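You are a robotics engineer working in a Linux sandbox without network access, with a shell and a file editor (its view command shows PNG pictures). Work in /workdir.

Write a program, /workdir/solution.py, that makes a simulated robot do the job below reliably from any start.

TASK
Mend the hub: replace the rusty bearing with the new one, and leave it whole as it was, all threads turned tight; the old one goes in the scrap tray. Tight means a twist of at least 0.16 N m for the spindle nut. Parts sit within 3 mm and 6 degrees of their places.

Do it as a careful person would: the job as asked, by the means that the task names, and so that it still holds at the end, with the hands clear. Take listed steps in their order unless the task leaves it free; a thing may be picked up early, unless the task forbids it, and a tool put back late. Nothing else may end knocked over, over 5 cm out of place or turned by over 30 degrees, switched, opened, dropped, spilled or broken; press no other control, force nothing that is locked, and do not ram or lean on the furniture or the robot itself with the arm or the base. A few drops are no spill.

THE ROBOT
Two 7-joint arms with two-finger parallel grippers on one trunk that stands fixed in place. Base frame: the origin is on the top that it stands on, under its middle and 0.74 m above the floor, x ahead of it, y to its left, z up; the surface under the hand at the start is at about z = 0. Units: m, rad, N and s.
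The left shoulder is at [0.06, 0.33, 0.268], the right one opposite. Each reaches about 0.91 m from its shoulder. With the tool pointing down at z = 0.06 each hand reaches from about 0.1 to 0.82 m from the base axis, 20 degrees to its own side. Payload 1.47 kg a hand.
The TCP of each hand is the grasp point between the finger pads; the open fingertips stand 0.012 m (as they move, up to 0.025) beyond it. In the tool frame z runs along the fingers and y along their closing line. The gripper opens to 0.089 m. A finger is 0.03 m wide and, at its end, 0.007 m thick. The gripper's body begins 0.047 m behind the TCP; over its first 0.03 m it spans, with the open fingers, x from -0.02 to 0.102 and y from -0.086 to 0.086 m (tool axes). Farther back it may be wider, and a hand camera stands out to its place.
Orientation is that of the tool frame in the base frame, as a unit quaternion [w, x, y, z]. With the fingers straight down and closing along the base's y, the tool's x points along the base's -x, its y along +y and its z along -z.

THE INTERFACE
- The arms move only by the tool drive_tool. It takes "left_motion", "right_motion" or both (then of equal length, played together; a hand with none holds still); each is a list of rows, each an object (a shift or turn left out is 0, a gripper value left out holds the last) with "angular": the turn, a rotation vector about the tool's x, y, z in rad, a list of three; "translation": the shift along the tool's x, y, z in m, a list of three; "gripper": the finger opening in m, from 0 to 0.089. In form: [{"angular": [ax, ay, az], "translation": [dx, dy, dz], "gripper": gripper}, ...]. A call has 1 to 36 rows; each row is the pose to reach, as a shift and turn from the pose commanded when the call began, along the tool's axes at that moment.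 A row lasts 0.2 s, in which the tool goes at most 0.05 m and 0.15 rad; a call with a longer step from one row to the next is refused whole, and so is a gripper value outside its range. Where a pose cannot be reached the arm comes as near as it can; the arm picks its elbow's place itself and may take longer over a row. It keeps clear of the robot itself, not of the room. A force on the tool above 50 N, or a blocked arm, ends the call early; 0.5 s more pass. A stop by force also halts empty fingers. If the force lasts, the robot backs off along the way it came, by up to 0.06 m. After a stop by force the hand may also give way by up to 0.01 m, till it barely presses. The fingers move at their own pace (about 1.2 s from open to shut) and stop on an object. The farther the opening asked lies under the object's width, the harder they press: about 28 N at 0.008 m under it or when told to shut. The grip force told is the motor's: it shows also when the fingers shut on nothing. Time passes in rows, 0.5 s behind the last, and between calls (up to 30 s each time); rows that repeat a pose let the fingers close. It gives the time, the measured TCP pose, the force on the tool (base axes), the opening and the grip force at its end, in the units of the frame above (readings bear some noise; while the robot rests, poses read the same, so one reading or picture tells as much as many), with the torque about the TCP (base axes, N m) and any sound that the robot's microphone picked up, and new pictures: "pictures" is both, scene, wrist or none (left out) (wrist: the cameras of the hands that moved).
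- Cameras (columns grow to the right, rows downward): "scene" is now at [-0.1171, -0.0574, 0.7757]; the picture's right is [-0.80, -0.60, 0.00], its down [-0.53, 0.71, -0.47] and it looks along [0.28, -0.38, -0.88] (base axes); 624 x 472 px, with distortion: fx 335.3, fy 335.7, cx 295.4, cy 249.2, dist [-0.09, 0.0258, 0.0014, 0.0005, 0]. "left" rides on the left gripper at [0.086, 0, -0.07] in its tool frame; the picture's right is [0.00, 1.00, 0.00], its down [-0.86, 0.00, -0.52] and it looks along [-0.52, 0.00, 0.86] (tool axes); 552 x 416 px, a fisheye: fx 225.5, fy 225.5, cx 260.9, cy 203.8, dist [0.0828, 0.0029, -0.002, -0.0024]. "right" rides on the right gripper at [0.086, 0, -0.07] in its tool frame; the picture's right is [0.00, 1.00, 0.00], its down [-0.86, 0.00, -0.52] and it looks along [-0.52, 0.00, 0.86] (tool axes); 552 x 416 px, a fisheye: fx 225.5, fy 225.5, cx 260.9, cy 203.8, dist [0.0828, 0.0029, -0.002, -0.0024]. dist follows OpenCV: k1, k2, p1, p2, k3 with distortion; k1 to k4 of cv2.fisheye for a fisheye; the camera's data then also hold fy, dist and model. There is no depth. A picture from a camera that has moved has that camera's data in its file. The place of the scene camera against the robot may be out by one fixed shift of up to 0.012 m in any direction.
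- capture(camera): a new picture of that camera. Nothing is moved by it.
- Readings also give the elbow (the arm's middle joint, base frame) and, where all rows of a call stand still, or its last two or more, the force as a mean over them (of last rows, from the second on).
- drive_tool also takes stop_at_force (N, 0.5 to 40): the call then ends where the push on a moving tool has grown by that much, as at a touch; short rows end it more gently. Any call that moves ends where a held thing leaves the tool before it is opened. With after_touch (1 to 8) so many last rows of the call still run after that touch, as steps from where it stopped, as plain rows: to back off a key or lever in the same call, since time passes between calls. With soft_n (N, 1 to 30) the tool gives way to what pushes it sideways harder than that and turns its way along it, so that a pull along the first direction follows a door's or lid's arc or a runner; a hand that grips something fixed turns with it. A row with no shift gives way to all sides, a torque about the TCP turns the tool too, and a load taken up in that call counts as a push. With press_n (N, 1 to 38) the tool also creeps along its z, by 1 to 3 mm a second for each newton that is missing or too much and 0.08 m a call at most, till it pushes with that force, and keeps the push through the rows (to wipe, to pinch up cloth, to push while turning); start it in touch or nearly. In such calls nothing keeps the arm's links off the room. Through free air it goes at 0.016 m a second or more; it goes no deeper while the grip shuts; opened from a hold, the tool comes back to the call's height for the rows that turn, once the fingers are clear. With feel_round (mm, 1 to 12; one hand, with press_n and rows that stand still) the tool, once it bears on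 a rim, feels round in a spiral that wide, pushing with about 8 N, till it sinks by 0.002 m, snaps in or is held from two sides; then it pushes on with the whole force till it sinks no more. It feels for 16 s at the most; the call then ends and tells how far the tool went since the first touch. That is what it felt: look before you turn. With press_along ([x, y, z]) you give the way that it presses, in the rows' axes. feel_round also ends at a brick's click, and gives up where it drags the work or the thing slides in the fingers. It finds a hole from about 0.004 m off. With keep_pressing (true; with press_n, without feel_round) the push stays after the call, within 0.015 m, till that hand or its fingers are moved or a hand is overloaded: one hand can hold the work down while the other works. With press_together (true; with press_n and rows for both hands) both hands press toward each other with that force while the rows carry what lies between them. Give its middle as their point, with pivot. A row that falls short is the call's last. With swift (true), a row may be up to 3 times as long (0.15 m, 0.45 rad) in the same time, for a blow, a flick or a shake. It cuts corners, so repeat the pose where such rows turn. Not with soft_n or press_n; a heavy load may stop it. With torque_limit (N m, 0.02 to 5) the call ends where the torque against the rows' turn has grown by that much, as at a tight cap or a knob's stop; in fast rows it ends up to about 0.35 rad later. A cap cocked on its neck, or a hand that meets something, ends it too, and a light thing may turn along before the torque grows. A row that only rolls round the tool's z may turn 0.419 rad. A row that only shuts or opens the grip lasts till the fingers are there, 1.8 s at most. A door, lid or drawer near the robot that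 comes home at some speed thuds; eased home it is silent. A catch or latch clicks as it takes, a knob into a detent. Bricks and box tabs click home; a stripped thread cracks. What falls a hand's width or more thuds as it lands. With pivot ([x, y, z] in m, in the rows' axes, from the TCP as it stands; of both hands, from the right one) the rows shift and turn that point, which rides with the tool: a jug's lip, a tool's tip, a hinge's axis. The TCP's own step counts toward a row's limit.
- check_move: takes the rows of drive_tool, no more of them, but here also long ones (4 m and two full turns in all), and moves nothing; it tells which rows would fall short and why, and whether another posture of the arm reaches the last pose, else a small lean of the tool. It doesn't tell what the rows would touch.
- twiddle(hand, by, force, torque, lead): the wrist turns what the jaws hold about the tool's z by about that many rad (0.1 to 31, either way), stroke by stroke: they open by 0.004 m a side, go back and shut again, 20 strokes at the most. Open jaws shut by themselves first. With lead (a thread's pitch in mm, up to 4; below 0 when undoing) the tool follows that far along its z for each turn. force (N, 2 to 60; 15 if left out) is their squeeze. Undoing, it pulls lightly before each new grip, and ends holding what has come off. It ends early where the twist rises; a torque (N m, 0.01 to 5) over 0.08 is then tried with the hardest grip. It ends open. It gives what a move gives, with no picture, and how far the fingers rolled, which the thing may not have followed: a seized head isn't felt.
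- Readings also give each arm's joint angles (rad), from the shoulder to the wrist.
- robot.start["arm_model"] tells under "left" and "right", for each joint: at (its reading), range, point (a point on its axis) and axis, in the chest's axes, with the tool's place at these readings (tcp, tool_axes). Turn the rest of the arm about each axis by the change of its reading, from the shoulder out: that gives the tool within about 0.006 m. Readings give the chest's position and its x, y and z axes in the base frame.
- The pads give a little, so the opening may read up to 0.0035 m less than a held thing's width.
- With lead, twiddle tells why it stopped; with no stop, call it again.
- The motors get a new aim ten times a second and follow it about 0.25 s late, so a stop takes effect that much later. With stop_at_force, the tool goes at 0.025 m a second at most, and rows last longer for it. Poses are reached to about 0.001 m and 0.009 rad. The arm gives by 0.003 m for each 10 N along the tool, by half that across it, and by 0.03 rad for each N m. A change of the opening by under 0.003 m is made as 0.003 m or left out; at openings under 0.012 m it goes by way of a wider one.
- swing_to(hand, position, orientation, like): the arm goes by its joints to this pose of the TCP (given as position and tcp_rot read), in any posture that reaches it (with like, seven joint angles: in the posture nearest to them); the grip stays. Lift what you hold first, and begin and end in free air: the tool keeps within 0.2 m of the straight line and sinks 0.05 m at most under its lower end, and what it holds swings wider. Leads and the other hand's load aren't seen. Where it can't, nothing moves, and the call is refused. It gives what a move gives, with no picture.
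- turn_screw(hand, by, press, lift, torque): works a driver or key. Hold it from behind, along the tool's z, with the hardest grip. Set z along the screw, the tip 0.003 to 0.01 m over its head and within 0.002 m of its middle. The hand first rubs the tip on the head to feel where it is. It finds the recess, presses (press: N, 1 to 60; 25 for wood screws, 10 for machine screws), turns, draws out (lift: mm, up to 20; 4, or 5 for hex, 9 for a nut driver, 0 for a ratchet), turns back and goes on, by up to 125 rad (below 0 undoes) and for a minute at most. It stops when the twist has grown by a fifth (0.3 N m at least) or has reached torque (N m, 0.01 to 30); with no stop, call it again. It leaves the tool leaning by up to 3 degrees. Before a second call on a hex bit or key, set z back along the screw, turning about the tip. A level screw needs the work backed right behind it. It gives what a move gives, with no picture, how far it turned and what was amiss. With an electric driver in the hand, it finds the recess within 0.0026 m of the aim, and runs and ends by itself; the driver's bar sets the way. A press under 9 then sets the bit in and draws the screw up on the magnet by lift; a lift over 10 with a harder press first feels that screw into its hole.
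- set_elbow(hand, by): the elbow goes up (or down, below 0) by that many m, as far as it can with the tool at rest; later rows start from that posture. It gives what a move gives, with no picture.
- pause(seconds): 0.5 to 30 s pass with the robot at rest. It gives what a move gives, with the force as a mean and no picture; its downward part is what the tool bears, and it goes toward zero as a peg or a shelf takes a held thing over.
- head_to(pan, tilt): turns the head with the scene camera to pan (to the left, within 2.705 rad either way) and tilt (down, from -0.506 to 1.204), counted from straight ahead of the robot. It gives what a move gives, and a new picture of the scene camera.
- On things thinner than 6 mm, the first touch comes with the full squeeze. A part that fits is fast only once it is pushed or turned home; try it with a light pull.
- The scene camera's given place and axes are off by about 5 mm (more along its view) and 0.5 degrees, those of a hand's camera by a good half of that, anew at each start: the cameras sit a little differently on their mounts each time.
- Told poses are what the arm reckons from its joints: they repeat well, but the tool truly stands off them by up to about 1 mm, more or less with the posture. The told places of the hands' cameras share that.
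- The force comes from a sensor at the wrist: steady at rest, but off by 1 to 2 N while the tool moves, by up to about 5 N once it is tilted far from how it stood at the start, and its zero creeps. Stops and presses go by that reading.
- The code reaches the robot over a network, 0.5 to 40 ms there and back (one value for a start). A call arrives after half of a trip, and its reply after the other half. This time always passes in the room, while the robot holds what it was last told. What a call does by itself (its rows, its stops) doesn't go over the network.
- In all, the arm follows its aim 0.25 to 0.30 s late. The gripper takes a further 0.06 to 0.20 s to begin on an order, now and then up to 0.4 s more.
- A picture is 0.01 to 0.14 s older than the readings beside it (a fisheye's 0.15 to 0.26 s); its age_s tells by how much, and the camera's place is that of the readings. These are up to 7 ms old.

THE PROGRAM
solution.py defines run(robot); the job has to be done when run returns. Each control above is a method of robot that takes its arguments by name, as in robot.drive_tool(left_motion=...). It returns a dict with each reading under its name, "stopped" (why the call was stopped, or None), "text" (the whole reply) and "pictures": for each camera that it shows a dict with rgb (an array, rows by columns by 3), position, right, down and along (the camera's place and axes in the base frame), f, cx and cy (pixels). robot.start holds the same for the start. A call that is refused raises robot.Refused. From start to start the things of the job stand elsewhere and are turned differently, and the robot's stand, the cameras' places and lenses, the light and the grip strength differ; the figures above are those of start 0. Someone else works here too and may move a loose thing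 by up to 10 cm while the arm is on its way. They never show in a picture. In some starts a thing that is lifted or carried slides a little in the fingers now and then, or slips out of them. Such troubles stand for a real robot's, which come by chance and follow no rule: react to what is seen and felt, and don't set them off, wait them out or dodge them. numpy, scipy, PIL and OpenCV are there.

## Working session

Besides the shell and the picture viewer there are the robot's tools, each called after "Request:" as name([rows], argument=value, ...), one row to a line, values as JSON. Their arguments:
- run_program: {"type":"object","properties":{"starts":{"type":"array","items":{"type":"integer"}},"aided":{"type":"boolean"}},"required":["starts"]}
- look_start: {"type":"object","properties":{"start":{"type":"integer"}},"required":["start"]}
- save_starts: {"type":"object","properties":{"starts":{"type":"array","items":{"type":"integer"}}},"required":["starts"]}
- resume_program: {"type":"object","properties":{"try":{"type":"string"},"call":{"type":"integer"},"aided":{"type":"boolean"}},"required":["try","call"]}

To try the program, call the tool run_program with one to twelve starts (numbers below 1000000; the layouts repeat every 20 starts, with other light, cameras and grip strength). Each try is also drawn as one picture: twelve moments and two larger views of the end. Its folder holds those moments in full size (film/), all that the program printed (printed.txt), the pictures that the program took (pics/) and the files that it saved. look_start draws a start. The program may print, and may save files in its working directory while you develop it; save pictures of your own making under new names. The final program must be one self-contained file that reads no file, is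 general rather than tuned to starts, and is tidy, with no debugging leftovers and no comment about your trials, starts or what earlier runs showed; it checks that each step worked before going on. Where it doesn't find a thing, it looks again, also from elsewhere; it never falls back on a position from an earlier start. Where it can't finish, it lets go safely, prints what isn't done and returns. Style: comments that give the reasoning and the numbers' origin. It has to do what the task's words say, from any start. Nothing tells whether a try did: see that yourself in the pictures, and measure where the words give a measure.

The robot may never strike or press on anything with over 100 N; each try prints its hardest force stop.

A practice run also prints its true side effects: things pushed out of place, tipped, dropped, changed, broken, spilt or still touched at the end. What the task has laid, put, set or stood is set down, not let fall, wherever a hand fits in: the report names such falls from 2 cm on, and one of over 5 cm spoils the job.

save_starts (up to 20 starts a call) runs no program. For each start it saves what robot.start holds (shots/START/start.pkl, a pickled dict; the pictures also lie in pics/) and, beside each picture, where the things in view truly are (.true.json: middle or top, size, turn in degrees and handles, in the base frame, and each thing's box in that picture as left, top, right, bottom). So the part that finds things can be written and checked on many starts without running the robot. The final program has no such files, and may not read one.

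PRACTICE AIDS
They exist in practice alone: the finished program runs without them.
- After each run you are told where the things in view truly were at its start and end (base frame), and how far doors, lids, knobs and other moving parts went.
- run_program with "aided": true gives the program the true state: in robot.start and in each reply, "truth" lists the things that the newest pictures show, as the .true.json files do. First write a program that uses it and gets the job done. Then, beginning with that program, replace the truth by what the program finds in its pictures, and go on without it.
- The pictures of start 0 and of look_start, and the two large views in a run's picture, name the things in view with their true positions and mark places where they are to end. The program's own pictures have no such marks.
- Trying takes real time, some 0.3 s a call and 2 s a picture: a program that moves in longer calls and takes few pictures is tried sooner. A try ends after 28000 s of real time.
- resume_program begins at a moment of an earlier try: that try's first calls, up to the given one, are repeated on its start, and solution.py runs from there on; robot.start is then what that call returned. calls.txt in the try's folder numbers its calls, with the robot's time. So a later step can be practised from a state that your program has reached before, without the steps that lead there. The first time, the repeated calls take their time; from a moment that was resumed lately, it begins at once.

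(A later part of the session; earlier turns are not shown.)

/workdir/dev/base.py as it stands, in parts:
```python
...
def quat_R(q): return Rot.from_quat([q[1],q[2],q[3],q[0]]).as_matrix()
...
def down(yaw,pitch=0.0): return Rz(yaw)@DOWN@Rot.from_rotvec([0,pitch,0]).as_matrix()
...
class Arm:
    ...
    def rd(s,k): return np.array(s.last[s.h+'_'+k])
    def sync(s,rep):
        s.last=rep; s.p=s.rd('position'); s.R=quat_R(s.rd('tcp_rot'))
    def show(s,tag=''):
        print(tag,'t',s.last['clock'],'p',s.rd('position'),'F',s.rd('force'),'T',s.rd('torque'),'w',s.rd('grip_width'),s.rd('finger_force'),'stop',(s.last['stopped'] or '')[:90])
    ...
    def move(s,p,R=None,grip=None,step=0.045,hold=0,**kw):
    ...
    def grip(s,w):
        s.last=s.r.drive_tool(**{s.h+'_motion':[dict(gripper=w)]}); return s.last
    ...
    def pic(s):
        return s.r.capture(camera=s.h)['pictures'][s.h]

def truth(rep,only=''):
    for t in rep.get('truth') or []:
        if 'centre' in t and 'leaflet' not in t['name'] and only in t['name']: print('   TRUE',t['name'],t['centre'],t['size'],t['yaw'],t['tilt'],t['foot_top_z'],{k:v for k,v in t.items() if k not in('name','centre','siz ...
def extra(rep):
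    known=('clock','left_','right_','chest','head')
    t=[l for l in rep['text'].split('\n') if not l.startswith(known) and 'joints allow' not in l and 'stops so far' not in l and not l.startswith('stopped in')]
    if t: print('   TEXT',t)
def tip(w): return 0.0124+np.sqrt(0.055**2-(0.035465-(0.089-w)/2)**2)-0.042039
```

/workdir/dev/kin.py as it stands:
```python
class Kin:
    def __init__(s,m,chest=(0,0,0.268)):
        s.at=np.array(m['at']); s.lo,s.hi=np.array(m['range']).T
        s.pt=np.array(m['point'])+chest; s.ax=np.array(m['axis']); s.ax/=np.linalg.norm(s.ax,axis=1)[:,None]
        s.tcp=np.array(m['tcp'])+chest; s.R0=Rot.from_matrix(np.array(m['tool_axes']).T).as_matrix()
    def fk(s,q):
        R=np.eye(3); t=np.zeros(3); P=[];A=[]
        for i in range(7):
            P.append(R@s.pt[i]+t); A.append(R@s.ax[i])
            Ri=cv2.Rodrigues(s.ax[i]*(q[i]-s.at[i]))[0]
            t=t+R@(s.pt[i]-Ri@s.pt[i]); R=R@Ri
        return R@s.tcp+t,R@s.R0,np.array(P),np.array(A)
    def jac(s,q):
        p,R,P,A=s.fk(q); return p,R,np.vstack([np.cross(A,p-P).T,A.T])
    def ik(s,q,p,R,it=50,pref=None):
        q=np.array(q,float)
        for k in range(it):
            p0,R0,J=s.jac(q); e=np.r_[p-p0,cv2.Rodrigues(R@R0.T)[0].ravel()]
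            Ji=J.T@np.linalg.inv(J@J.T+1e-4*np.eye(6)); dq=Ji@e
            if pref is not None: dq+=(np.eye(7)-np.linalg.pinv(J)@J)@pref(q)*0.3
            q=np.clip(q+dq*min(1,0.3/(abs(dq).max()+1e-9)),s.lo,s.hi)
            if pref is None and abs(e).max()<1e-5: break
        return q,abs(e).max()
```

```bash
cd /workdir; cut -c1-150 runs/015_start0/printed.txt
```

```text
free t 520.1 p [ 0.2225 -0.1555  0.1526] F [ 0.1  0.  -1.1] T [0.02 0.03 0.01] w 0.0428 27.8 stop 
free t 522.0 p [ 0.222  -0.1548  0.1346] F [ 0.2  0.  -1. ] T [ 0.02  0.04 -0.01] w 0.0428 27.9 stop 
0.0963 [  0.    0.  133.3] t 523.0 p [ 0.2221 -0.1548  0.1331] F [ 0.4  0.1 -1. ] T [0.01 0.07 0.  ] w 0.0428 27.8 stop 
0.0951 [1.000e-01 0.000e+00 1.318e+02] t 524.0 p [ 0.2223 -0.1545  0.1319] F [ 0.2  0.  -1. ] T [0.03 0.04 0.01] w 0.0428 28.1 stop 
0.0944 [1.000e-01 0.000e+00 1.303e+02] t 524.9 p [ 0.2223 -0.1551  0.1312] F [-0.1  0.6  1.4] T [0.   0.03 0.01] w 0.0428 27.6 stop 
0.0931 [1.000e-01 1.000e-01 1.288e+02] t 525.9 p [ 0.2223 -0.1553  0.1299] F [ 0.1 -0.2  2.1] T [0.01 0.02 0.  ] w 0.0428 28.2 stop 
0.0925 [1.000e-01 1.000e-01 1.273e+02] t 526.9 p [ 0.2223 -0.1552  0.1293] F [-0.1  0.8  3.7] T [ 0.    0.05 -0.02] w 0.0428 27.9 stop 
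0.0917 [  0.    0.3 125.8] t 527.8 p [ 0.2221 -0.1552  0.1285] F [-0.4  1.8  6.2] T [ 0.07  0.07 -0.01] w 0.0428 27.4 stop 
0.0906 [-1.000e-01  6.000e-01  1.243e+02] t 528.8 p [ 0.2221 -0.1551  0.1274] F [0.5 0.9 5.8] T [0.04 0.07 0.  ] w 0.0428 28.0 stop 
0.0906 [ -0.    0.8 122.8] t 529.8 p [ 0.2221 -0.1551  0.1274] F [-0.8  1.   7.7] T [0.04 0.1  0.04] w 0.0428 28.2 stop 
0.0896 [ -0.2   1.  121.3] t 530.7 p [ 0.2222 -0.155   0.1264] F [-1.1  1.9  9.5] T [0.06 0.08 0.  ] w 0.0428 28.0 stop 
0.0885 [ -0.4   1.4 119.8] t 531.7 p [ 0.2223 -0.1551  0.1253] F [-1.2  2.1  9.7] T [ 0.04  0.08 -0.01] w 0.0428 28.5 stop 
0.0884 [ -0.7   1.8 118.3] t 532.7 p [ 0.2223 -0.155   0.1252] F [-0.5  1.8 12.4] T [0.04 0.1  0.  ] w 0.0428 28.0 stop 
0.0872 [ -0.8   2.2 116.8] t 533.6 p [ 0.2222 -0.155   0.124 ] F [-0.6  1.3 12.5] T [ 0.05  0.07 -0.01] w 0.0428 28.3 stop 
0.0860 [ -0.9   2.4 115.3] t 534.6 p [ 0.2221 -0.1551  0.1228] F [-0.5  1.3 12.5] T [0.03 0.08 0.  ] w 0.0428 27.9 stop 
0.0846 [ -1.1   2.7 113.8] t 535.6 p [ 0.2221 -0.1548  0.1214] F [ 0.2 -0.2 11.8] T [-0.03  0.02  0.  ] w 0.0428 27.8 stop 
0.0823 [ -1.    2.6 112.3] t 536.6 p [ 0.2222 -0.1549  0.1191] F [ 0.  -0.3 11.7] T [0.02 0.02 0.  ] w 0.0428 27.7 stop 
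0.0814 [ -1.1   2.6 110.8] t 537.5 p [ 0.2223 -0.1548  0.1182] F [ 0.   0.  11.9] T [-0.04  0.03  0.  ] w 0.0428 28.0 stop 
0.0804 [ -1.1   2.6 109.3] t 538.5 p [ 0.222  -0.1549  0.1172] F [ 0.1 -0.3 11.9] T [0.   0.04 0.  ] w 0.0428 28.1 stop 
0.0782 [ -1.1   2.5 107.8] t 539.5 p [ 0.2222 -0.1548  0.115 ] F [ 0.  -0.3 11.8] T [0.   0.02 0.  ] w 0.0428 28.0 stop 
0.0769 [ -1.1   2.5 106.3] t 540.4 p [ 0.2221 -0.1548  0.1137] F [-1.   1.3 12.6] T [0.06 0.04 0.02] w 0.0428 27.6 stop 
0.0754 [ -1.3   2.7 104.8] t 541.4 p [ 0.222  -0.1548  0.1122] F [-0.2 -0.3 11.9] T [0.01 0.   0.  ] w 0.0428 28.6 stop 
0.0742 [ -1.4   2.7 103.3] t 542.4 p [ 0.222  -0.1548  0.111 ] F [-0.2 -0.3 11.8] T [0.02 0.   0.  ] w 0.0428 28.2 stop 
0.0737 [ -1.4   2.6 101.8] t 543.3 p [ 0.222  -0.1548  0.1105] F [-0.7  1.8 14.9] T [-0.01  0.01 -0.02] w 0.0428 28.4 stop 
0.0731 [ -1.6   3.  100.3] t 544.3 p [ 0.222  -0.1548  0.1099] F [-1.   2.4 16.7] T [ 0.07  0.02 -0.03] w 0.0428 27.7 stop 
0.0729 [-1.8  3.4 98.8] t 545.3 p [ 0.222  -0.1548  0.1097] F [-0.3  2.3 18.2] T [ 0.04  0.02 -0.06] w 0.0428 27.0 stop 
0.0729 [-1.9  3.9 97.3] t 546.2 p [ 0.222  -0.1548  0.1097] F [-0.6  3.6 20.8] T [ 0.07  0.04 -0.01] w 0.0428 28.2 stop 
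0.0728 [-2.   4.6 95.8] t 547.2 p [ 0.222  -0.1547  0.1096] F [-0.1  2.2 21.1] T [ 0.14 -0.18  0.14] w 0.0428 27.4 stop 
0.0728 [-2.1  5.1 94.3] t 548.2 p [ 0.222  -0.1547  0.1096] F [-1.4  3.7 25.5] T [ 0.17  0.04 -0.03] w 0.0428 27.8 stop 
   TRUE small outer bearing [0.222, -0.155, 0.084] [0.043, 0.043, 0.022] -89.0 0 [0.073, 0.095] {}
 t 550.0 p [ 0.222  -0.1547  0.1096] F [0.2 0.  0. ] T [0.02 0.05 0.  ] w 0.0601 0.0 stop 
   TRUE small outer bearing [0.222, -0.155, 0.084] [0.043, 0.043, 0.022] -89.0 0 [0.073, 0.095] {}
```

```bash
cd /workdir; tail -2 runs/015_start0/calls.txt; cat > dev/e13.py <<'EOF'
def run(robot):
    L=Arm(robot,'left'); K=Kin(robot.start['arm_model']['left'])
    H=np.array([0.222,-0.155,0]); R=down(1.9)
    # first row: from the commanded pose of the press
    L.p=H+[-0.0021,0.0051,0.0943]; L.R=R
    L.move(H+[0,0,0.16]); L.show()
    def pick(P,zt,w,name,op=0.014,Rr=R):
        P=np.array(list(P)+[0]); z=zt+tip(w)
        L.move(L.p*[1,1,0]+[0,0,0.22]); L.move(P+[0,0,0.22],Rr,grip=w+op); L.move(P+[0,0,z+0.06]); L.pic(); L.move(P+[0,0,z+0.01]); L.move(P+[0,0,z],hold=1,stop_at_force=4)
        L.grip(w-0.02); L.show('pick '+name); z=L.rd('position')[2]
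        L.move(P+[0,0,0.22]); L.move(H+[0,0,0.22],R); return z
    def fit(z,seat,name,op,start=0.116):
        L.move(H+[0,0,z+start]); truth(robot.capture(camera='left'),name)
        L.move(H+[0,0,z+seat-0.004],step=0.002,stop_at_force=3); L.show('down %.4f'%(L.rd('position')[2]-z)); extra(L.last)
        L.R=quat_R(L.rd('tcp_rot'))
        L.move(L.rd('position')*[0,0,1]+H,R)
        if op: L.grip(op); L.move(H+[0,0,0.16]); truth(robot.capture(camera='left'),name)
    z=pick((0.21,0.02),0.001,0.046,'washer'); fit(z,0.096,'washer',0.06)
    z=pick((0.2795,-0.0095),0.003,0.032,'nut',0.02,down(np.radians(122)+np.pi/6)); fit(z,0.101,'nut',0)
    truth(robot.capture(camera='left'),'nut')
    # strokes
    L.move(L.p+[0,0,-0.001],hold=1); L.show('lean')
    yaw=1.9
    for s in range(14):
        for k in range(4):
            yaw-=np.pi/6
            rows=L.rows(L.p+[0,0,-0.00175/12],down(yaw),ang=0.1)
            rep=robot.drive_tool(left_motion=rows,torque_limit=0.15); L.last=rep
            if rep['stopped']: L.sync(rep); break
            L.p=L.p+[0,0,-0.00175/12]; L.R=down(yaw)
        L.show('stroke %d %.4f'%(s,L.rd('position')[2]-z)); extra(rep)
        if rep['stopped']: break
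        L.grip(0.044); yaw=1.9; L.move(L.p,down(yaw)); L.grip(0.02); truth(robot.capture(camera='left'),'nut') if s%3==0 else None
    print(rep['stopped'])
    truth(robot.capture(camera='left'),'nut')
EOF
cat dev/base.py dev/kin.py dev/e13.py > solution.py
```

```text
341 550.0 s drive_tool
342 550.0 s capture
```

Request:
resume_program(try="015_start0", call=342, aided=true)

```text
start 0: the program ran to its end; ended at 757 s after 130 calls; force stops 0; side effects: th nut is still touched; picture: runs/016_start0/film.png
truly, at the start (base frame, m): new bearing middle [0.094, -0.178, 0.01], turned -148.0 degrees; alloy hub body middle [0.222, -0.155, 0.053], turned -90.0 degrees; grease cap middle [0.222, -0.155, 0.102], turned -90.0 degrees; scrap tray top [0.258, -0.426, 0.004], turned -82.0 degrees; trailer hub leaflet middle [0.538, -0.085, 0.133], turned -88.0 degrees; scrap tray middle [0.258, -0.426, 0.015], turned -82.0 degrees
truly, at the end (base frame, m): alloy hub body middle [0.222, -0.155, 0.053], turned -90.0 degrees; small outer bearing middle [0.222, -0.155, 0.084], turned -89.0 degrees; thick spindle washer middle [0.222, -0.156, 0.098], turned -90.0 degrees; spindle nut middle [0.222, -0.155, 0.107], turned -52.0 degrees; blue nut retainer middle [0.281, 0.06, 0.007], turned -90.0 degrees; grease cap middle [0.199, 0.1, 0.028], turned -90.0 degrees; rusty bearing middle [0.331, -0.088, 0.01], turned -91.0 degrees; scrap tray top [0.258, -0.426, 0.004], turned -82.0 degrees; scrap tray middle [0.258, -0.426, 0.015], turned -82.0 degrees; trailer hub leaflet middle [0.538, -0.085, 0.133], turned -88.0 degrees
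 -0.09  0.03] w 0.0319 27.0 stop 
stroke 2 0.1057 t 618.1 p [ 0.2226 -0.1551  0.1335] F [ 1.3 -2.6 -0.2] T [-0.17 -0.1   0.03] w 0.0319 27.8 stop 
stroke 3 0.1059 t 631.4 p [ 0.2224 -0.155   0.1337] F [ 1.6 -2.8  0.1] T [-0.14 -0.1   0.03] w 0.0319 28.3 stop 
   TRUE spindle nut [0.222, -0.155, 0.113] [0.032, 0.037, 0.014] -41.0 0 [0.106, 0.12] {}
   TRUE blue nut retainer [0.281, 0.06, 0.007] [0.043, 0.043, 0.013] -90.0 0 [0.0, 0.013] {}
stroke 4 0.1054 t 644.6 p [ 0.2226 -0.1551  0.1332] F [ 1.7 -2.8 -0.1] T [0.05 0.05 0.04] w 0.0319 27.6 stop 
stroke 5 0.1048 t 657.8 p [ 0.2224 -0.155   0.1326] F [ 1.7 -2.2  0.1] T [-0.14 -0.09  0.02] w 0.0319 28.0 stop 
stroke 6 0.1048 t 670.7 p [ 0.2226 -0.1553  0.1326] F [ 1.  -3.3 -0.4] T [0.09 0.05 0.04] w 0.0319 27.7 stop 
   TRUE spindle nut [0.222, -0.155, 0.111] [0.032, 0.037, 0.014] -41.0 0 [0.104, 0.118] {}
   TRUE blue nut retainer [0.281, 0.06, 0.007] [0.043, 0.043, 0.013] -90.0 0 [0.0, 0.013] {}
stroke 7 0.1038 t 683.9 p [ 0.2225 -0.1549  0.1316] F [ 1.2 -2.5 -0.2] T [ 0.01 -0.04  0.03] w 0.0319 28.1 stop 
stroke 8 0.1036 t 697.1 p [ 0.2232 -0.1554  0.1314] F [ 3.1  0.4 -0.2] T [-0.19 -0.11  0.02] w 0.0319 28.3 stop 
stroke 9 0.1031 t 710.0 p [ 0.2223 -0.155   0.1309] F [ 1.7 -3.4  0.2] T [0.06 0.07 0.02] w 0.0319 27.6 stop 
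   TRUE spindle nut [0.222, -0.155, 0.109] [0.032, 0.037, 0.014] -41.0 0 [0.102, 0.116] {}
   TRUE blue nut retainer [0.281, 0.06, 0.007] [0.043, 0.043, 0.013] -90.0 0 [0.0, 0.013] {}
stroke 10 0.1026 t 723.2 p [ 0.2226 -0.1551  0.1304] F [ 1.8 -2.6 -0.2] T [-0.2  -0.14  0.02] w 0.0319 27.8 stop 
stroke 11 0.1028 t 736.4 p [ 0.2223 -0.1551  0.1306] F [ 1.5 -2.1 -0.1] T [-0.22 -0.11  0.01] w 0.0319 27.8 stop 
stroke 12 0.1024 t 749.6 p [ 0.2221 -0.1549  0.1302] F [ 1.7 -3.   0.1] T [-0.17 -0.16  0.03] w 0.0319 28.1 stop 
   TRUE spindle nut [0.222, -0.155, 0.107] [0.032, 0.037, 0.014] -41.0 0 [0.1, 0.114] {}
   TRUE blue nut retainer [0.281, 0.06, 0.007] [0.043, 0.043, 0.013] -90.0 0 [0.0, 0.013] {}
stroke 13 0.1017 t 756.7 p [ 0.222  -0.1549  0.1295] F [ 0.7 -0.3 -0.3] T [-0.06  0.01 -0.15] w 0.0319 28.1 stop stopped in row 4 (left hand): the torque grew by the amount asked; the commanded pose is n
stopped in row 4 (left hand): the torque grew by the amount asked; the commanded pose is now the measured one
   TRUE spindle nut [0.222, -0.155, 0.107] [0.032, 0.037, 0.014] -52.0 0 [0.1, 0.114] {}
   TRUE blue nut retainer [0.281, 0.06, 0.007] [0.043, 0.043, 0.013] -90.0 0 [0.0, 0.013] {}
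```

```bash
cd /workdir; cut -c1-170 runs/016_start0/printed.txt | head -20
```

```text
 t 551.0 p [ 0.2228 -0.1553  0.1607] F [0.3 0.  0. ] T [0.   0.04 0.  ] w 0.0601 0.0 stop 
pick washer t 558.3 p [0.2103 0.0205 0.0244] F [0.3 0.1 0.3] T [0.01 0.06 0.01] w 0.0447 27.8 stop 
   TRUE thick spindle washer [0.222, -0.156, 0.119] [0.046, 0.046, 0.005] -90.0 0 [0.116, 0.121] {}
down 0.0956 t 565.4 p [ 0.2222 -0.155   0.12  ] F [0.2 0.  0.3] T [0.03 0.04 0.01] w 0.0447 27.9 stop stopped in row 12 (left hand): the force on the tool changed by as m
   TRUE thick spindle washer [0.222, -0.156, 0.098] [0.046, 0.046, 0.005] -90.0 0 [0.095, 0.1] {}
pick nut t 575.7 p [ 0.2802 -0.0094  0.0278] F [0.3 0.1 0.2] T [0.01 0.08 0.  ] w 0.0319 27.7 stop 
   TRUE spindle nut [0.221, -0.154, 0.123] [0.032, 0.037, 0.014] 79.0 0 [0.116, 0.13] {}
   TRUE blue nut retainer [0.281, 0.06, 0.007] [0.043, 0.043, 0.013] -90.0 0 [0.0, 0.013] {}
down 0.1082 t 581.9 p [ 0.2224 -0.1554  0.136 ] F [ 0.3 -0.4  0.4] T [ 0.04  0.02 -0.01] w 0.0319 27.7 stop stopped in row 6 (left hand): the force on the tool changed by
   TRUE spindle nut [0.222, -0.155, 0.115] [0.032, 0.037, 0.014] 79.0 0 [0.108, 0.122] {}
   TRUE blue nut retainer [0.281, 0.06, 0.007] [0.043, 0.043, 0.013] -90.0 0 [0.0, 0.013] {}
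lean t 583.6 p [ 0.2224 -0.1554  0.136 ] F [ 1.5 -2.3  1.1] T [ 0.06  0.03 -0.02] w 0.0319 28.3 stop 
stroke 0 0.1074 t 590.7 p [ 0.2215 -0.1548  0.1352] F [-0.8 -1.7  2.9] T [-0.06  0.06  0.03] w 0.0319 27.3 stop 
   TRUE spindle nut [0.222, -0.155, 0.115] [0.032, 0.037, 0.014] -41.0 0 [0.108, 0.122] {}
   TRUE blue nut retainer [0.281, 0.06, 0.007] [0.043, 0.043, 0.013] -90.0 0 [0.0, 0.013] {}
stroke 1 0.1067 t 604.7 p [ 0.2224 -0.1551  0.1345] F [ 1.9 -2.6 -0.4] T [-0.18 -0.09  0.03] w 0.0319 27.0 stop 
stroke 2 0.1057 t 618.1 p [ 0.2226 -0.1551  0.1335] F [ 1.3 -2.6 -0.2] T [-0.17 -0.1   0.03] w 0.0319 27.8 stop 
stroke 3 0.1059 t 631.4 p [ 0.2224 -0.155   0.1337] F [ 1.6 -2.8  0.1] T [-0.14 -0.1   0.03] w 0.0319 28.3 stop 
   TRUE spindle nut [0.222, -0.155, 0.113] [0.032, 0.037, 0.014] -41.0 0 [0.106, 0.12] {}
   TRUE blue nut retainer [0.281, 0.06, 0.007] [0.043, 0.043, 0.013] -90.0 0 [0.0, 0.013] {}
```

```bash
cd /workdir; tail -3 runs/016_start0/calls.txt; cat > dev/e14.py <<'EOF'
KP=np.array([1875,1875,1250,1250,1250,1000,1000.])
def run(robot):
    L=Arm(robot,'left'); K=Kin(robot.start['arm_model']['left'])
    H=np.array([0.222,-0.155,0]); R=down(1.9)
    def yawof(R): return np.arctan2(-R[1,0],-R[0,0])
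    yaw=yawof(L.R); print('yaw',yaw)
    for k in range(30):
        yaw-=0.02
        L.move(L.p,down(yaw),hold=1); L.show('%.3f %.3f'%(yaw,yawof(quat_R(L.rd('tcp_rot'))))); extra(L.last)
        if L.rd('torque')[2]>0.32: break
    truth(robot.capture(camera='left'),'spindle nut')
    L.grip(0.06); L.show(); L.move(H+[0,0,0.16]); truth(robot.capture(camera='left'),'spindle nut')
    def pick(P,zt,w,name,op=0.014,Rr=R):
        P=np.array(list(P)+[0]); z=zt+tip(w)
        L.move(L.p*[1,1,0]+[0,0,0.22]); L.move(P+[0,0,0.22],Rr,grip=w+op); L.move(P+[0,0,z+0.06]); L.pic(); L.move(P+[0,0,z+0.01]); L.move(P+[0,0,z],hold=1,stop_at_force=4)
        L.grip(w-0.02); L.show('pick '+name); z=L.rd('position')[2]
        L.move(P+[0,0,0.22]); L.move(H+[0,0,0.22],R); return z
    def push(z,name,fmax,start,first):
        L.move(H+[0,0,z+start]); truth(robot.capture(camera='left'),name)
        L.move(H+[0,0,z+first],hold=2,step=0.004); L.show('free'); F0=L.rd('force')
        J=K.jac(L.rd('joint angles'))[2]; C=(J/KP)@J.T; c=C[:,2].copy(); c[2]+=0.0003; print('c',c*1000)
        for k in range(40):
            f=max(0,(L.rd('force')-F0)[2]); last=L.rd('position')[2]
            f+=4
            p=H+[0,0,last]-c[:3]*f; Rc=Rot.from_rotvec(-c[3:]*f).as_matrix()@R
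            rows=L.rows(p,Rc); rep=robot.drive_tool(left_motion=rows+rows[-1:]); L.last=rep; L.p=p; L.R=Rc
            L.show('%.4f'%(L.rd('position')[2]-z)); extra(rep)
            if L.rd('force')[2]>fmax or rep['stopped']: break
        truth(robot.capture(camera='left'),name)
        p=H+[0,0,L.rd('position')[2]]; rep=robot.drive_tool(left_motion=L.rows(p,R)); L.last=rep; L.p=p; L.R=R; L.show('relax')
    z=pick((0.281,0.06),0.002,0.043,'retainer'); push(z,'retainer',20,0.125,0.118); L.grip(0.06); L.move(H+[0,0,0.16]); truth(robot.capture(camera='left'),'retainer')
    z=pick((0.199,0.1),0.018,0.056,'cap'); push(z,'cap',30,0.125,0.09); L.grip(0.075); L.move(H+[0,0,0.2]); truth(robot.capture(camera='left'),'cap')
EOF
cat dev/base.py dev/kin.py dev/e14.py > solution.py
```

```text
470 755.5 s capture
471 756.7 s drive_tool
472 756.7 s capture
```

Request:
resume_program(try="016_start0", call=472, aided=true)

```text
start 0: the program ran to its end; ended at 879 s after 126 calls; force stops 0; side effects: none; picture: runs/017_start0/film.png
truly, at the start (base frame, m): new bearing middle [0.094, -0.178, 0.01], turned -148.0 degrees; alloy hub body middle [0.222, -0.155, 0.053], turned -90.0 degrees; grease cap middle [0.222, -0.155, 0.102], turned -90.0 degrees; scrap tray top [0.258, -0.426, 0.004], turned -82.0 degrees; trailer hub leaflet middle [0.538, -0.085, 0.133], turned -88.0 degrees; scrap tray middle [0.258, -0.426, 0.015], turned -82.0 degrees
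truly, at the end (base frame, m): alloy hub body middle [0.222, -0.155, 0.053], turned -90.0 degrees; grease cap middle [0.222, -0.155, 0.102], turned -90.0 degrees; rusty bearing middle [0.331, -0.088, 0.01], turned -91.0 degrees; scrap tray top [0.258, -0.426, 0.004], turned -82.0 degrees; scrap tray middle [0.258, -0.426, 0.015], turned -82.0 degrees; trailer hub leaflet middle [0.538, -0.085, 0.133], turned -88.0 degrees
5 -0.02 -0.07] w 0.0561 28.0 stop 
0.0704 t 856.5 p [ 0.2222 -0.155   0.1113] F [ 0.7  0.2 14.7] T [ 0.09 -0.05 -0.11] w 0.0561 27.7 stop 
0.0703 t 857.5 p [ 0.2222 -0.155   0.1112] F [-0.3  2.9 16.4] T [ 0.05 -0.03 -0.09] w 0.0561 27.7 stop 
0.0703 t 858.5 p [ 0.2222 -0.155   0.1112] F [ 0.5  1.7 17.3] T [ 0.08  0.   -0.09] w 0.0561 27.7 stop 
0.0695 t 859.4 p [ 0.2222 -0.1553  0.1104] F [ 0.7  1.5 17. ] T [ 0.05 -0.01 -0.1 ] w 0.0561 27.7 stop 
0.0695 t 860.4 p [ 0.2222 -0.1553  0.1104] F [ 0.9  1.3 17.2] T [ 0.08  0.02 -0.09] w 0.0561 27.8 stop 
0.0695 t 861.4 p [ 0.2222 -0.1553  0.1104] F [ 0.8  1.6 17.1] T [ 0.03  0.   -0.08] w 0.0561 27.9 stop 
0.0695 t 862.3 p [ 0.2222 -0.1553  0.1104] F [ 0.6  1.5 17. ] T [ 0.04 -0.02 -0.07] w 0.0561 27.4 stop 
0.0695 t 863.3 p [ 0.2222 -0.1553  0.1104] F [ 0.7  1.4 16.9] T [ 0.03 -0.01 -0.07] w 0.0561 28.1 stop 
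0.0694 t 864.3 p [ 0.2222 -0.1553  0.1103] F [ 0.7  1.2 17. ] T [ 0.08 -0.02 -0.06] w 0.0561 27.8 stop 
0.0694 t 865.2 p [ 0.2222 -0.1553  0.1103] F [ 0.7  1.4 17. ] T [ 0.03 -0.02 -0.06] w 0.0561 27.7 stop 
0.0694 t 866.2 p [ 0.2222 -0.1553  0.1103] F [ 0.8  1.2 16.8] T [ 0.06 -0.01 -0.05] w 0.0561 27.7 stop 
0.0694 t 867.2 p [ 0.2222 -0.1553  0.1103] F [ 0.8  1.3 17. ] T [ 0.05  0.01 -0.05] w 0.0561 27.4 stop 
0.0694 t 868.1 p [ 0.2222 -0.1553  0.1103] F [ 0.7  1.4 16.8] T [ 0.02 -0.02 -0.04] w 0.0561 28.2 stop 
0.0694 t 869.1 p [ 0.2222 -0.1553  0.1103] F [ 0.7  1.2 17.1] T [ 0.06 -0.02 -0.04] w 0.0561 27.9 stop 
0.0694 t 870.1 p [ 0.2223 -0.1553  0.1103] F [ 0.7  1.2 16.8] T [ 0.05 -0.02 -0.04] w 0.0561 28.1 stop 
0.0694 t 871.0 p [ 0.2223 -0.1553  0.1103] F [ 0.7  1.2 16.9] T [ 0.06 -0.02 -0.05] w 0.0561 27.7 stop 
0.0694 t 872.0 p [ 0.2223 -0.1554  0.1103] F [ 0.6  1.7 17.4] T [ 0.06  0.   -0.03] w 0.0561 27.9 stop 
0.0694 t 873.0 p [ 0.2223 -0.1554  0.1103] F [ 0.7  1.8 17.4] T [ 0.03  0.01 -0.03] w 0.0561 27.5 stop 
0.0694 t 873.9 p [ 0.2223 -0.1554  0.1103] F [ 0.5  1.6 17.3] T [ 0.06 -0.01 -0.03] w 0.0561 28.1 stop 
0.0694 t 874.9 p [ 0.2223 -0.1554  0.1103] F [ 0.7  1.9 17.4] T [ 0.02  0.   -0.04] w 0.0561 27.8 stop 
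0.0694 t 875.9 p [ 0.2223 -0.1554  0.1103] F [ 0.6  1.8 17.2] T [ 0.03 -0.01 -0.03] w 0.0561 28.1 stop 
   TRUE grease cap [0.222, -0.155, 0.102] [0.056, 0.056, 0.056] -90.0 0 [0.074, 0.13] {}
relax t 876.6 p [ 0.2222 -0.1553  0.1103] F [ 2.7 -2.2 -1.9] T [ 0.   -0.01 -0.06] w 0.0561 28.2 stop 
   TRUE grease cap [0.222, -0.155, 0.102] [0.056, 0.056, 0.056] -90.0 0 [0.074, 0.13] {}
```

```bash
cd /workdir; cut -c1-150 runs/017_start0/printed.txt
```

```text
yaw 1.7109016552360667
1.691 1.700 t 757.7 p [ 0.2218 -0.1548  0.1294] F [-0.6 -0.7 -0.3] T [ 0.12 -0.27  0.14] w 0.0319 27.7 stop 
1.671 1.684 t 758.7 p [ 0.2218 -0.1547  0.1294] F [-0.4 -1.1  0. ] T [ 0.16 -0.16  0.22] w 0.0319 28.0 stop 
1.651 1.666 t 759.6 p [ 0.2218 -0.1547  0.1294] F [-0.1 -0.1  0.1] T [0.01 0.   0.18] w 0.0319 28.0 stop 
1.631 1.646 t 760.6 p [ 0.2218 -0.1547  0.1294] F [ 0.1 -0.2  0.1] T [0.02 0.04 0.25] w 0.0319 27.9 stop 
1.611 1.629 t 761.6 p [ 0.2218 -0.1547  0.1294] F [-0.2 -0.9 -0.2] T [ 0.13 -0.22  0.22] w 0.0319 28.2 stop 
1.591 1.605 t 762.5 p [ 0.2218 -0.1547  0.1294] F [-0.1  0.  -0.3] T [-0.03 -0.02  0.32] w 0.0319 27.8 stop 
1.571 1.585 t 763.5 p [ 0.2218 -0.1547  0.1294] F [0.1 0.1 0.1] T [-0.03  0.04  0.3 ] w 0.0319 27.6 stop 
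1.551 1.569 t 764.5 p [ 0.2219 -0.1547  0.1294] F [-0.1 -0.2  0.1] T [0.01 0.03 0.34] w 0.0319 28.1 stop 
   TRUE spindle nut [0.222, -0.155, 0.107] [0.032, 0.037, 0.014] -60.0 0 [0.1, 0.114] {}
 t 765.7 p [ 0.2218 -0.1547  0.1293] F [ 0.2  0.2 -0.2] T [ 0.    0.04 -0.01] w 0.0605 0.0 stop 
   TRUE spindle nut [0.222, -0.155, 0.107] [0.032, 0.037, 0.014] -60.0 0 [0.1, 0.114] {}
pick retainer t 773.7 p [0.2803 0.0606 0.026 ] F [0.1 0.2 0.4] T [-0.02  0.02 -0.01] w 0.042 27.8 stop 
   TRUE blue nut retainer [0.222, -0.155, 0.132] [0.043, 0.043, 0.013] -90.0 0 [0.125, 0.138] {}
free t 780.1 p [ 0.222  -0.1544  0.1442] F [ 0.1 -0.1  0.2] T [0.04 0.01 0.  ] w 0.042 28.0 stop 
c [ 0.046347   -0.15553617  0.51613314 -0.49741703 -0.2654943  -0.01168308]
0.1158 t 781.9 p [ 0.2215 -0.1545  0.1418] F [ 0.1  0.1 -0.2] T [0.01 0.   0.  ] w 0.042 28.3 stop 
0.1137 t 782.9 p [ 0.2216 -0.1545  0.1397] F [0.1 0.  0. ] T [0.02 0.01 0.  ] w 0.042 27.8 stop 
0.1115 t 783.8 p [ 0.2217 -0.1542  0.1375] F [ 0.3  0.1 -0.2] T [0.   0.05 0.  ] w 0.042 28.1 stop 
0.1095 t 784.8 p [ 0.2216 -0.1544  0.1355] F [ 0.4 -0.1  0.1] T [0.04 0.06 0.  ] w 0.042 28.5 stop 
0.1074 t 785.8 p [ 0.2216 -0.1545  0.1334] F [0.3 0.  0.1] T [0.02 0.05 0.  ] w 0.042 28.0 stop 
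0.1051 t 786.7 p [ 0.2218 -0.1546  0.1311] F [0.1 0.1 0.1] T [0.01 0.03 0.  ] w 0.042 28.0 stop 
0.1049 t 787.7 p [ 0.222  -0.1549  0.1309] F [0.1 1.5 3.5] T [ 0.    0.06 -0.01] w 0.042 27.3 stop 
0.1048 t 788.7 p [ 0.222  -0.1548  0.1308] F [0.4 1.4 5.4] T [ 0.01  0.06 -0.01] w 0.042 28.1 stop 
0.1048 t 789.6 p [ 0.222  -0.1549  0.1308] F [-0.1  2.4  7.4] T [0.03 0.04 0.  ] w 0.042 27.9 stop 
0.1048 t 790.6 p [ 0.2221 -0.155   0.1308] F [-0.3  3.6  9.6] T [0.   0.05 0.  ] w 0.042 27.7 stop 
0.1047 t 791.6 p [ 0.2222 -0.155   0.1307] F [-0.5  2.6 12.2] T [0.03 0.11 0.  ] w 0.042 28.1 stop 
0.1044 t 792.5 p [ 0.2221 -0.1552  0.1304] F [-0.7  2.6 12.8] T [ 0.01  0.08 -0.03] w 0.042 27.9 stop 
0.1043 t 793.5 p [ 0.2221 -0.1552  0.1303] F [-0.6  2.4 13. ] T [0.04 0.09 0.  ] w 0.042 28.1 stop 
0.1043 t 794.5 p [ 0.2221 -0.1551  0.1303] F [ 0.   1.4 13.4] T [0.05 0.08 0.  ] w 0.042 28.0 stop 
0.1043 t 795.4 p [ 0.222  -0.1551  0.1303] F [ 0.   1.4 13.3] T [0.03 0.09 0.  ] w 0.042 27.8 stop 
0.1043 t 796.4 p [ 0.222  -0.1551  0.1303] F [-0.1  1.5 13.3] T [ 0.02  0.08 -0.01] w 0.042 27.6 stop 
0.1043 t 797.4 p [ 0.222  -0.1551  0.1303] F [-0.1  1.5 13.3] T [0.02 0.08 0.  ] w 0.042 28.2 stop 
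0.1043 t 798.3 p [ 0.222  -0.1551  0.1303] F [-0.1  1.3 13.2] T [ 0.04  0.07 -0.01] w 0.042 28.0 stop 
0.1043 t 799.3 p [ 0.222  -0.1551  0.1303] F [-0.2  1.5 13.3] T [0.02 0.06 0.  ] w 0.042 27.9 stop 
0.1043 t 800.3 p [ 0.222  -0.1551  0.1303] F [-0.1  1.3 13.3] T [0.04 0.08 0.  ] w 0.042 28.1 stop 
0.1043 t 801.2 p [ 0.222  -0.1551  0.1303] F [ 0.   1.5 13.3] T [0.02 0.09 0.  ] w 0.042 28.0 stop 
0.1043 t 802.2 p [ 0.222  -0.1551  0.1303] F [-0.2  1.5 13.3] T [0.04 0.06 0.  ] w 0.042 28.2 stop 
0.1043 t 803.2 p [ 0.222  -0.1551  0.1303] F [ 0.   1.3 13.2] T [0.05 0.08 0.  ] w 0.042 28.4 stop 
0.1043 t 804.1 p [ 0.222  -0.1551  0.1303] F [ 0.   1.2 13.2] T [0.06 0.09 0.  ] w 0.042 27.8 stop 
0.1043 t 805.1 p [ 0.222  -0.1551  0.1303] F [-0.2  1.3 13.4] T [0.04 0.06 0.  ] w 0.042 28.4 stop 
0.1043 t 806.1 p [ 0.222  -0.1551  0.1303] F [ 0.   1.5 13.3] T [ 0.02  0.09 -0.01] w 0.042 27.5 stop 
0.1043 t 807.0 p [ 0.222  -0.1551  0.1303] F [-0.1  1.5 13.2] T [ 0.01  0.07 -0.01] w 0.042 28.1 stop 
0.1043 t 808.0 p [ 0.222  -0.1551  0.1303] F [-0.1  1.6 13.2] T [0.   0.06 0.  ] w 0.042 27.1 stop 
0.1043 t 809.0 p [ 0.222  -0.1551  0.1303] F [-0.3  1.4 13.3] T [0.03 0.04 0.  ] w 0.042 28.2 stop 
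0.1043 t 810.0 p [ 0.222  -0.1551  0.1303] F [ 0.   1.6 13.2] T [0.   0.09 0.  ] w 0.042 28.4 stop 
0.1043 t 810.9 p [ 0.222  -0.1551  0.1303] F [-0.2  1.4 13.3] T [0.04 0.05 0.  ] w 0.042 28.1 stop 
0.1043 t 811.9 p [ 0.222  -0.1551  0.1303] F [-0.1  1.4 13.3] T [0.02 0.06 0.  ] w 0.042 28.3 stop 
0.1043 t 812.9 p [ 0.222  -0.1551  0.1303] F [-0.2  1.3 13.1] T [ 0.04  0.04 -0.01] w 0.042 27.9 stop 
0.1043 t 813.8 p [ 0.222  -0.1551  0.1303] F [-0.1  1.5 13.4] T [0.01 0.07 0.  ] w 0.042 27.6 stop 
0.1043 t 814.8 p [ 0.222  -0.1551  0.1303] F [-0.2  1.4 13.2] T [0.04 0.05 0.  ] w 0.042 27.6 stop 
0.1043 t 815.8 p [ 0.222  -0.1551  0.1303] F [-0.2  1.4 13.4] T [ 0.02  0.05 -0.01] w 0.042 28.1 stop 
0.1043 t 816.7 p [ 0.222  -0.1551  0.1303] F [-0.1  1.4 13.2] T [0.02 0.07 0.  ] w 0.042 27.9 stop 
0.1043 t 817.7 p [ 0.222  -0.1551  0.1303] F [-0.2  1.4 13.3] T [0.02 0.05 0.  ] w 0.042 27.9 stop 
0.1043 t 818.6 p [ 0.222  -0.1551  0.1303] F [-0.3  1.4 13.2] T [ 0.02  0.04 -0.01] w 0.042 27.3 stop 
0.1043 t 819.6 p [ 0.222  -0.1551  0.1303] F [-0.2  1.4 13.3] T [0.03 0.06 0.  ] w 0.042 27.6 stop 
   TRUE blue nut retainer [0.222, -0.155, 0.112] [0.043, 0.043, 0.013] -88.0 0 [0.105, 0.118] {}
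relax t 820.4 p [ 0.222  -0.1551  0.1304] F [0.  0.3 0.9] T [ 0.    0.02 -0.01] w 0.042 27.9 stop 
   TRUE blue nut retainer [0.222, -0.155, 0.112] [0.043, 0.043, 0.013] -88.0 0 [0.105, 0.118] {}
pick cap t 830.0 p [0.1979 0.0996 0.0409] F [0.4 0.5 0.7] T [-0.02  0.04 -0.01] w 0.0561 28.0 stop 
   TRUE grease cap [0.222, -0.155, 0.153] [0.056, 0.056, 0.056] -90.0 0 [0.125, 0.182] {}
free t 837.2 p [ 0.2217 -0.1551  0.1311] F [ 0.1  0.2 -0.6] T [-0.01  0.01 -0.01] w 0.0561 27.5 stop 
c [ 0.04551687 -0.15819922  0.51016964 -0.48840954 -0.25800671 -0.0138616 ]
0.0889 t 838.1 p [ 0.2217 -0.1553  0.1298] F [ 0.3  0.1 -0.5] T [ 0.01  0.05 -0.01] w 0.0561 27.6 stop 
0.0875 t 839.1 p [ 0.2215 -0.1551  0.1284] F [ 0.3  0.2 -0.5] T [-0.01  0.04 -0.01] w 0.0561 27.8 stop 
0.0862 t 840.1 p [ 0.2217 -0.1551  0.1271] F [ 0.3  0.1 -0.4] T [ 0.    0.04 -0.02] w 0.0561 28.0 stop 
0.0847 t 841.0 p [ 0.2216 -0.155   0.1256] F [ 0.2  0.4 -0.5] T [-0.05  0.02 -0.02] w 0.0561 28.1 stop 
0.0832 t 842.0 p [ 0.2219 -0.155   0.1241] F [ 0.   0.1 -0.2] T [ 0.01  0.   -0.01] w 0.0561 27.9 stop 
0.0810 t 843.0 p [ 0.2216 -0.1548  0.1219] F [ 0.2  0.1 -0.3] T [ 0.01  0.03 -0.01] w 0.0561 27.8 stop 
0.0787 t 843.9 p [ 0.2217 -0.1549  0.1196] F [-0.2  0.3 -0.5] T [-0.02 -0.04 -0.01] w 0.0561 27.7 stop 
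0.0772 t 844.9 p [ 0.2218 -0.1546  0.1181] F [ 0.1  0.2 -0.5] T [-0.01  0.   -0.01] w 0.0561 27.3 stop 
0.0756 t 845.9 p [ 0.2218 -0.1546  0.1165] F [ 0.2  0.3 -0.5] T [-0.03  0.01 -0.01] w 0.0561 27.8 stop 
0.0749 t 846.9 p [ 0.222  -0.1544  0.1158] F [0.2 0.3 0.8] T [-0.07  0.02  0.  ] w 0.0561 27.9 stop 
0.0748 t 847.8 p [ 0.2221 -0.1548  0.1157] F [-0.1  1.2  4.2] T [-0.03  0.03 -0.01] w 0.0561 28.1 stop 
0.0745 t 848.8 p [ 0.2222 -0.1552  0.1154] F [0.  2.6 7.8] T [-0.01  0.   -0.01] w 0.0561 28.4 stop 
0.0745 t 849.8 p [ 0.2221 -0.1552  0.1154] F [ 0.4  2.8 10.9] T [ 0.02  0.04 -0.01] w 0.0561 27.8 stop 
0.0745 t 850.7 p [ 0.2221 -0.1549  0.1154] F [ 0.4  0.9 12. ] T [-0.02  0.02 -0.01] w 0.0561 27.7 stop 
0.0744 t 851.7 p [ 0.2221 -0.1549  0.1153] F [ 0.1  1.7 13.8] T [-0.03  0.01 -0.01] w 0.0561 27.7 stop 
0.0744 t 852.6 p [ 0.2221 -0.155   0.1153] F [-0.2  2.4 15.7] T [0.04 0.03 0.  ] w 0.0561 27.7 stop 
0.0730 t 853.6 p [ 0.2221 -0.1547  0.1139] F [-0.5  3.6 15.9] T [-0.01  0.01 -0.03] w 0.0561 27.7 stop 
   TEXT ['heard: snap']
0.0722 t 854.6 p [ 0.222  -0.1546  0.1131] F [ 0.5  3.9 16.7] T [ 0.03 -0.03 -0.07] w 0.0561 28.0 stop 
0.0718 t 855.6 p [ 0.2222 -0.1548  0.1127] F [-0.7  3.5 17.4] T [ 0.05 -0.02 -0.07] w 0.0561 28.0 stop 
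0.0704 t 856.5 p [ 0.2222 -0.155   0.1113] F [ 0.7  0.2 14.7] T [ 0.09 -0.05 -0.11] w 0.0561 27.7 stop 
0.0703 t 857.5 p [ 0.2222 -0.155   0.1112] F [-0.3  2.9 16.4] T [ 0.05 -0.03 -0.09] w 0.0561 27.7 stop 
0.0703 t 858.5 p [ 0.2222 -0.155   0.1112] F [ 0.5  1.7 17.3] T [ 0.08  0.   -0.09] w 0.0561 27.7 stop 
0.0695 t 859.4 p [ 0.2222 -0.1553  0.1104] F [ 0.7  1.5 17. ] T [ 0.05 -0.01 -0.1 ] w 0.0561 27.7 stop 
0.0695 t 860.4 p [ 0.2222 -0.1553  0.1104] F [ 0.9  1.3 17.2] T [ 0.08  0.02 -0.09] w 0.0561 27.8 stop 
0.0695 t 861.4 p [ 0.2222 -0.1553  0.1104] F [ 0.8  1.6 17.1] T [ 0.03  0.   -0.08] w 0.0561 27.9 stop 
0.0695 t 862.3 p [ 0.2222 -0.1553  0.1104] F [ 0.6  1.5 17. ] T [ 0.04 -0.02 -0.07] w 0.0561 27.4 stop 
0.0695 t 863.3 p [ 0.2222 -0.1553  0.1104] F [ 0.7  1.4 16.9] T [ 0.03 -0.01 -0.07] w 0.0561 28.1 stop 
0.0694 t 864.3 p [ 0.2222 -0.1553  0.1103] F [ 0.7  1.2 17. ] T [ 0.08 -0.02 -0.06] w 0.0561 27.8 stop 
0.0694 t 865.2 p [ 0.2222 -0.1553  0.1103] F [ 0.7  1.4 17. ] T [ 0.03 -0.02 -0.06] w 0.0561 27.7 stop 
0.0694 t 866.2 p [ 0.2222 -0.1553  0.1103] F [ 0.8  1.2 16.8] T [ 0.06 -0.01 -0.05] w 0.0561 27.7 stop 
0.0694 t 867.2 p [ 0.2222 -0.1553  0.1103] F [ 0.8  1.3 17. ] T [ 0.05  0.01 -0.05] w 0.0561 27.4 stop 
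0.0694 t 868.1 p [ 0.2222 -0.1553  0.1103] F [ 0.7  1.4 16.8] T [ 0.02 -0.02 -0.04] w 0.0561 28.2 stop 
0.0694 t 869.1 p [ 0.2222 -0.1553  0.1103] F [ 0.7  1.2 17.1] T [ 0.06 -0.02 -0.04] w 0.0561 27.9 stop 
0.0694 t 870.1 p [ 0.2223 -0.1553  0.1103] F [ 0.7  1.2 16.8] T [ 0.05 -0.02 -0.04] w 0.0561 28.1 stop 
0.0694 t 871.0 p [ 0.2223 -0.1553  0.1103] F [ 0.7  1.2 16.9] T [ 0.06 -0.02 -0.05] w 0.0561 27.7 stop 
0.0694 t 872.0 p [ 0.2223 -0.1554  0.1103] F [ 0.6  1.7 17.4] T [ 0.06  0.   -0.03] w 0.0561 27.9 stop 
0.0694 t 873.0 p [ 0.2223 -0.1554  0.1103] F [ 0.7  1.8 17.4] T [ 0.03  0.01 -0.03] w 0.0561 27.5 stop 
0.0694 t 873.9 p [ 0.2223 -0.1554  0.1103] F [ 0.5  1.6 17.3] T [ 0.06 -0.01 -0.03] w 0.0561 28.1 stop 
0.0694 t 874.9 p [ 0.2223 -0.1554  0.1103] F [ 0.7  1.9 17.4] T [ 0.02  0.   -0.04] w 0.0561 27.8 stop 
0.0694 t 875.9 p [ 0.2223 -0.1554  0.1103] F [ 0.6  1.8 17.2] T [ 0.03 -0.01 -0.03] w 0.0561 28.1 stop 
   TRUE grease cap [0.222, -0.155, 0.102] [0.056, 0.056, 0.056] -90.0 0 [0.074, 0.13] {}
relax t 876.6 p [ 0.2222 -0.1553  0.1103] F [ 2.7 -2.2 -1.9] T [ 0.   -0.01 -0.06] w 0.0561 28.2 stop 
   TRUE grease cap [0.222, -0.155, 0.102] [0.056, 0.056, 0.056] -90.0 0 [0.074, 0.13] {}
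```

```bash
cd /workdir; grep -n "780.1\|820.4" runs/017_start0/calls.txt; cat > dev/e15.py <<'EOF'
KP=np.array([1500,1500,1000,1000,1000,800,800.])
def run(robot):
    L=Arm(robot,'left'); K=Kin(robot.start['arm_model']['left'])
    H=np.array([0.222,-0.155,0]); R=down(1.9); L.R=R; L.p=H+[0,0,0.026+0.118]
    def push(z,name,fmax,sgn=1,n=16,df=3):
        F0=L.rd('force')
        J=K.jac(L.rd('joint angles'))[2]; C=(J/KP)@J.T; c=C[:,2].copy(); c[2]+=0.0003; print('c',c*1000)
        zc=L.p[2]
        for k in range(n):
            f=(L.rd('force')-F0)[2]
            f=f+sgn*df if abs(f)>1.5 else 0
            zc-=sgn*df*c[2]
            p=H-c[:3]*f; p[2]=zc; Rc=Rot.from_rotvec(-c[3:]*f).as_matrix()@R
            rows=L.rows(p,Rc); rep=robot.drive_tool(left_motion=rows+rows[-1:]); L.last=rep; L.p=p; L.R=Rc
            L.show('%.4f'%(L.rd('position')[2]-z)); extra(rep)
            if abs(L.rd('force')[2])>fmax or rep['stopped'] or 'pop' in rep['text']: break
        truth(robot.capture(camera='left'),name)
        p=H+[0,0,L.rd('position')[2]]; rep=robot.drive_tool(left_motion=L.rows(p,R)); L.last=rep; L.p=p; L.R=R; L.show('relax')
    L.move(H+[0,0,0.026+0.107],hold=1)
    push(0.026,'retainer',30)
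    L.grip(0.06); L.move(H+[0,0,0.105+tip(0.043)],hold=1); L.grip(0.02); L.show('regrip')
    push(0.105+tip(0.043)-0.104,'retainer',30,-1,10)
EOF
cat dev/base.py dev/kin.py dev/e15.py > solution.py
```

```text
496:496 780.1 s drive_tool
538:538 820.4 s drive_tool
```

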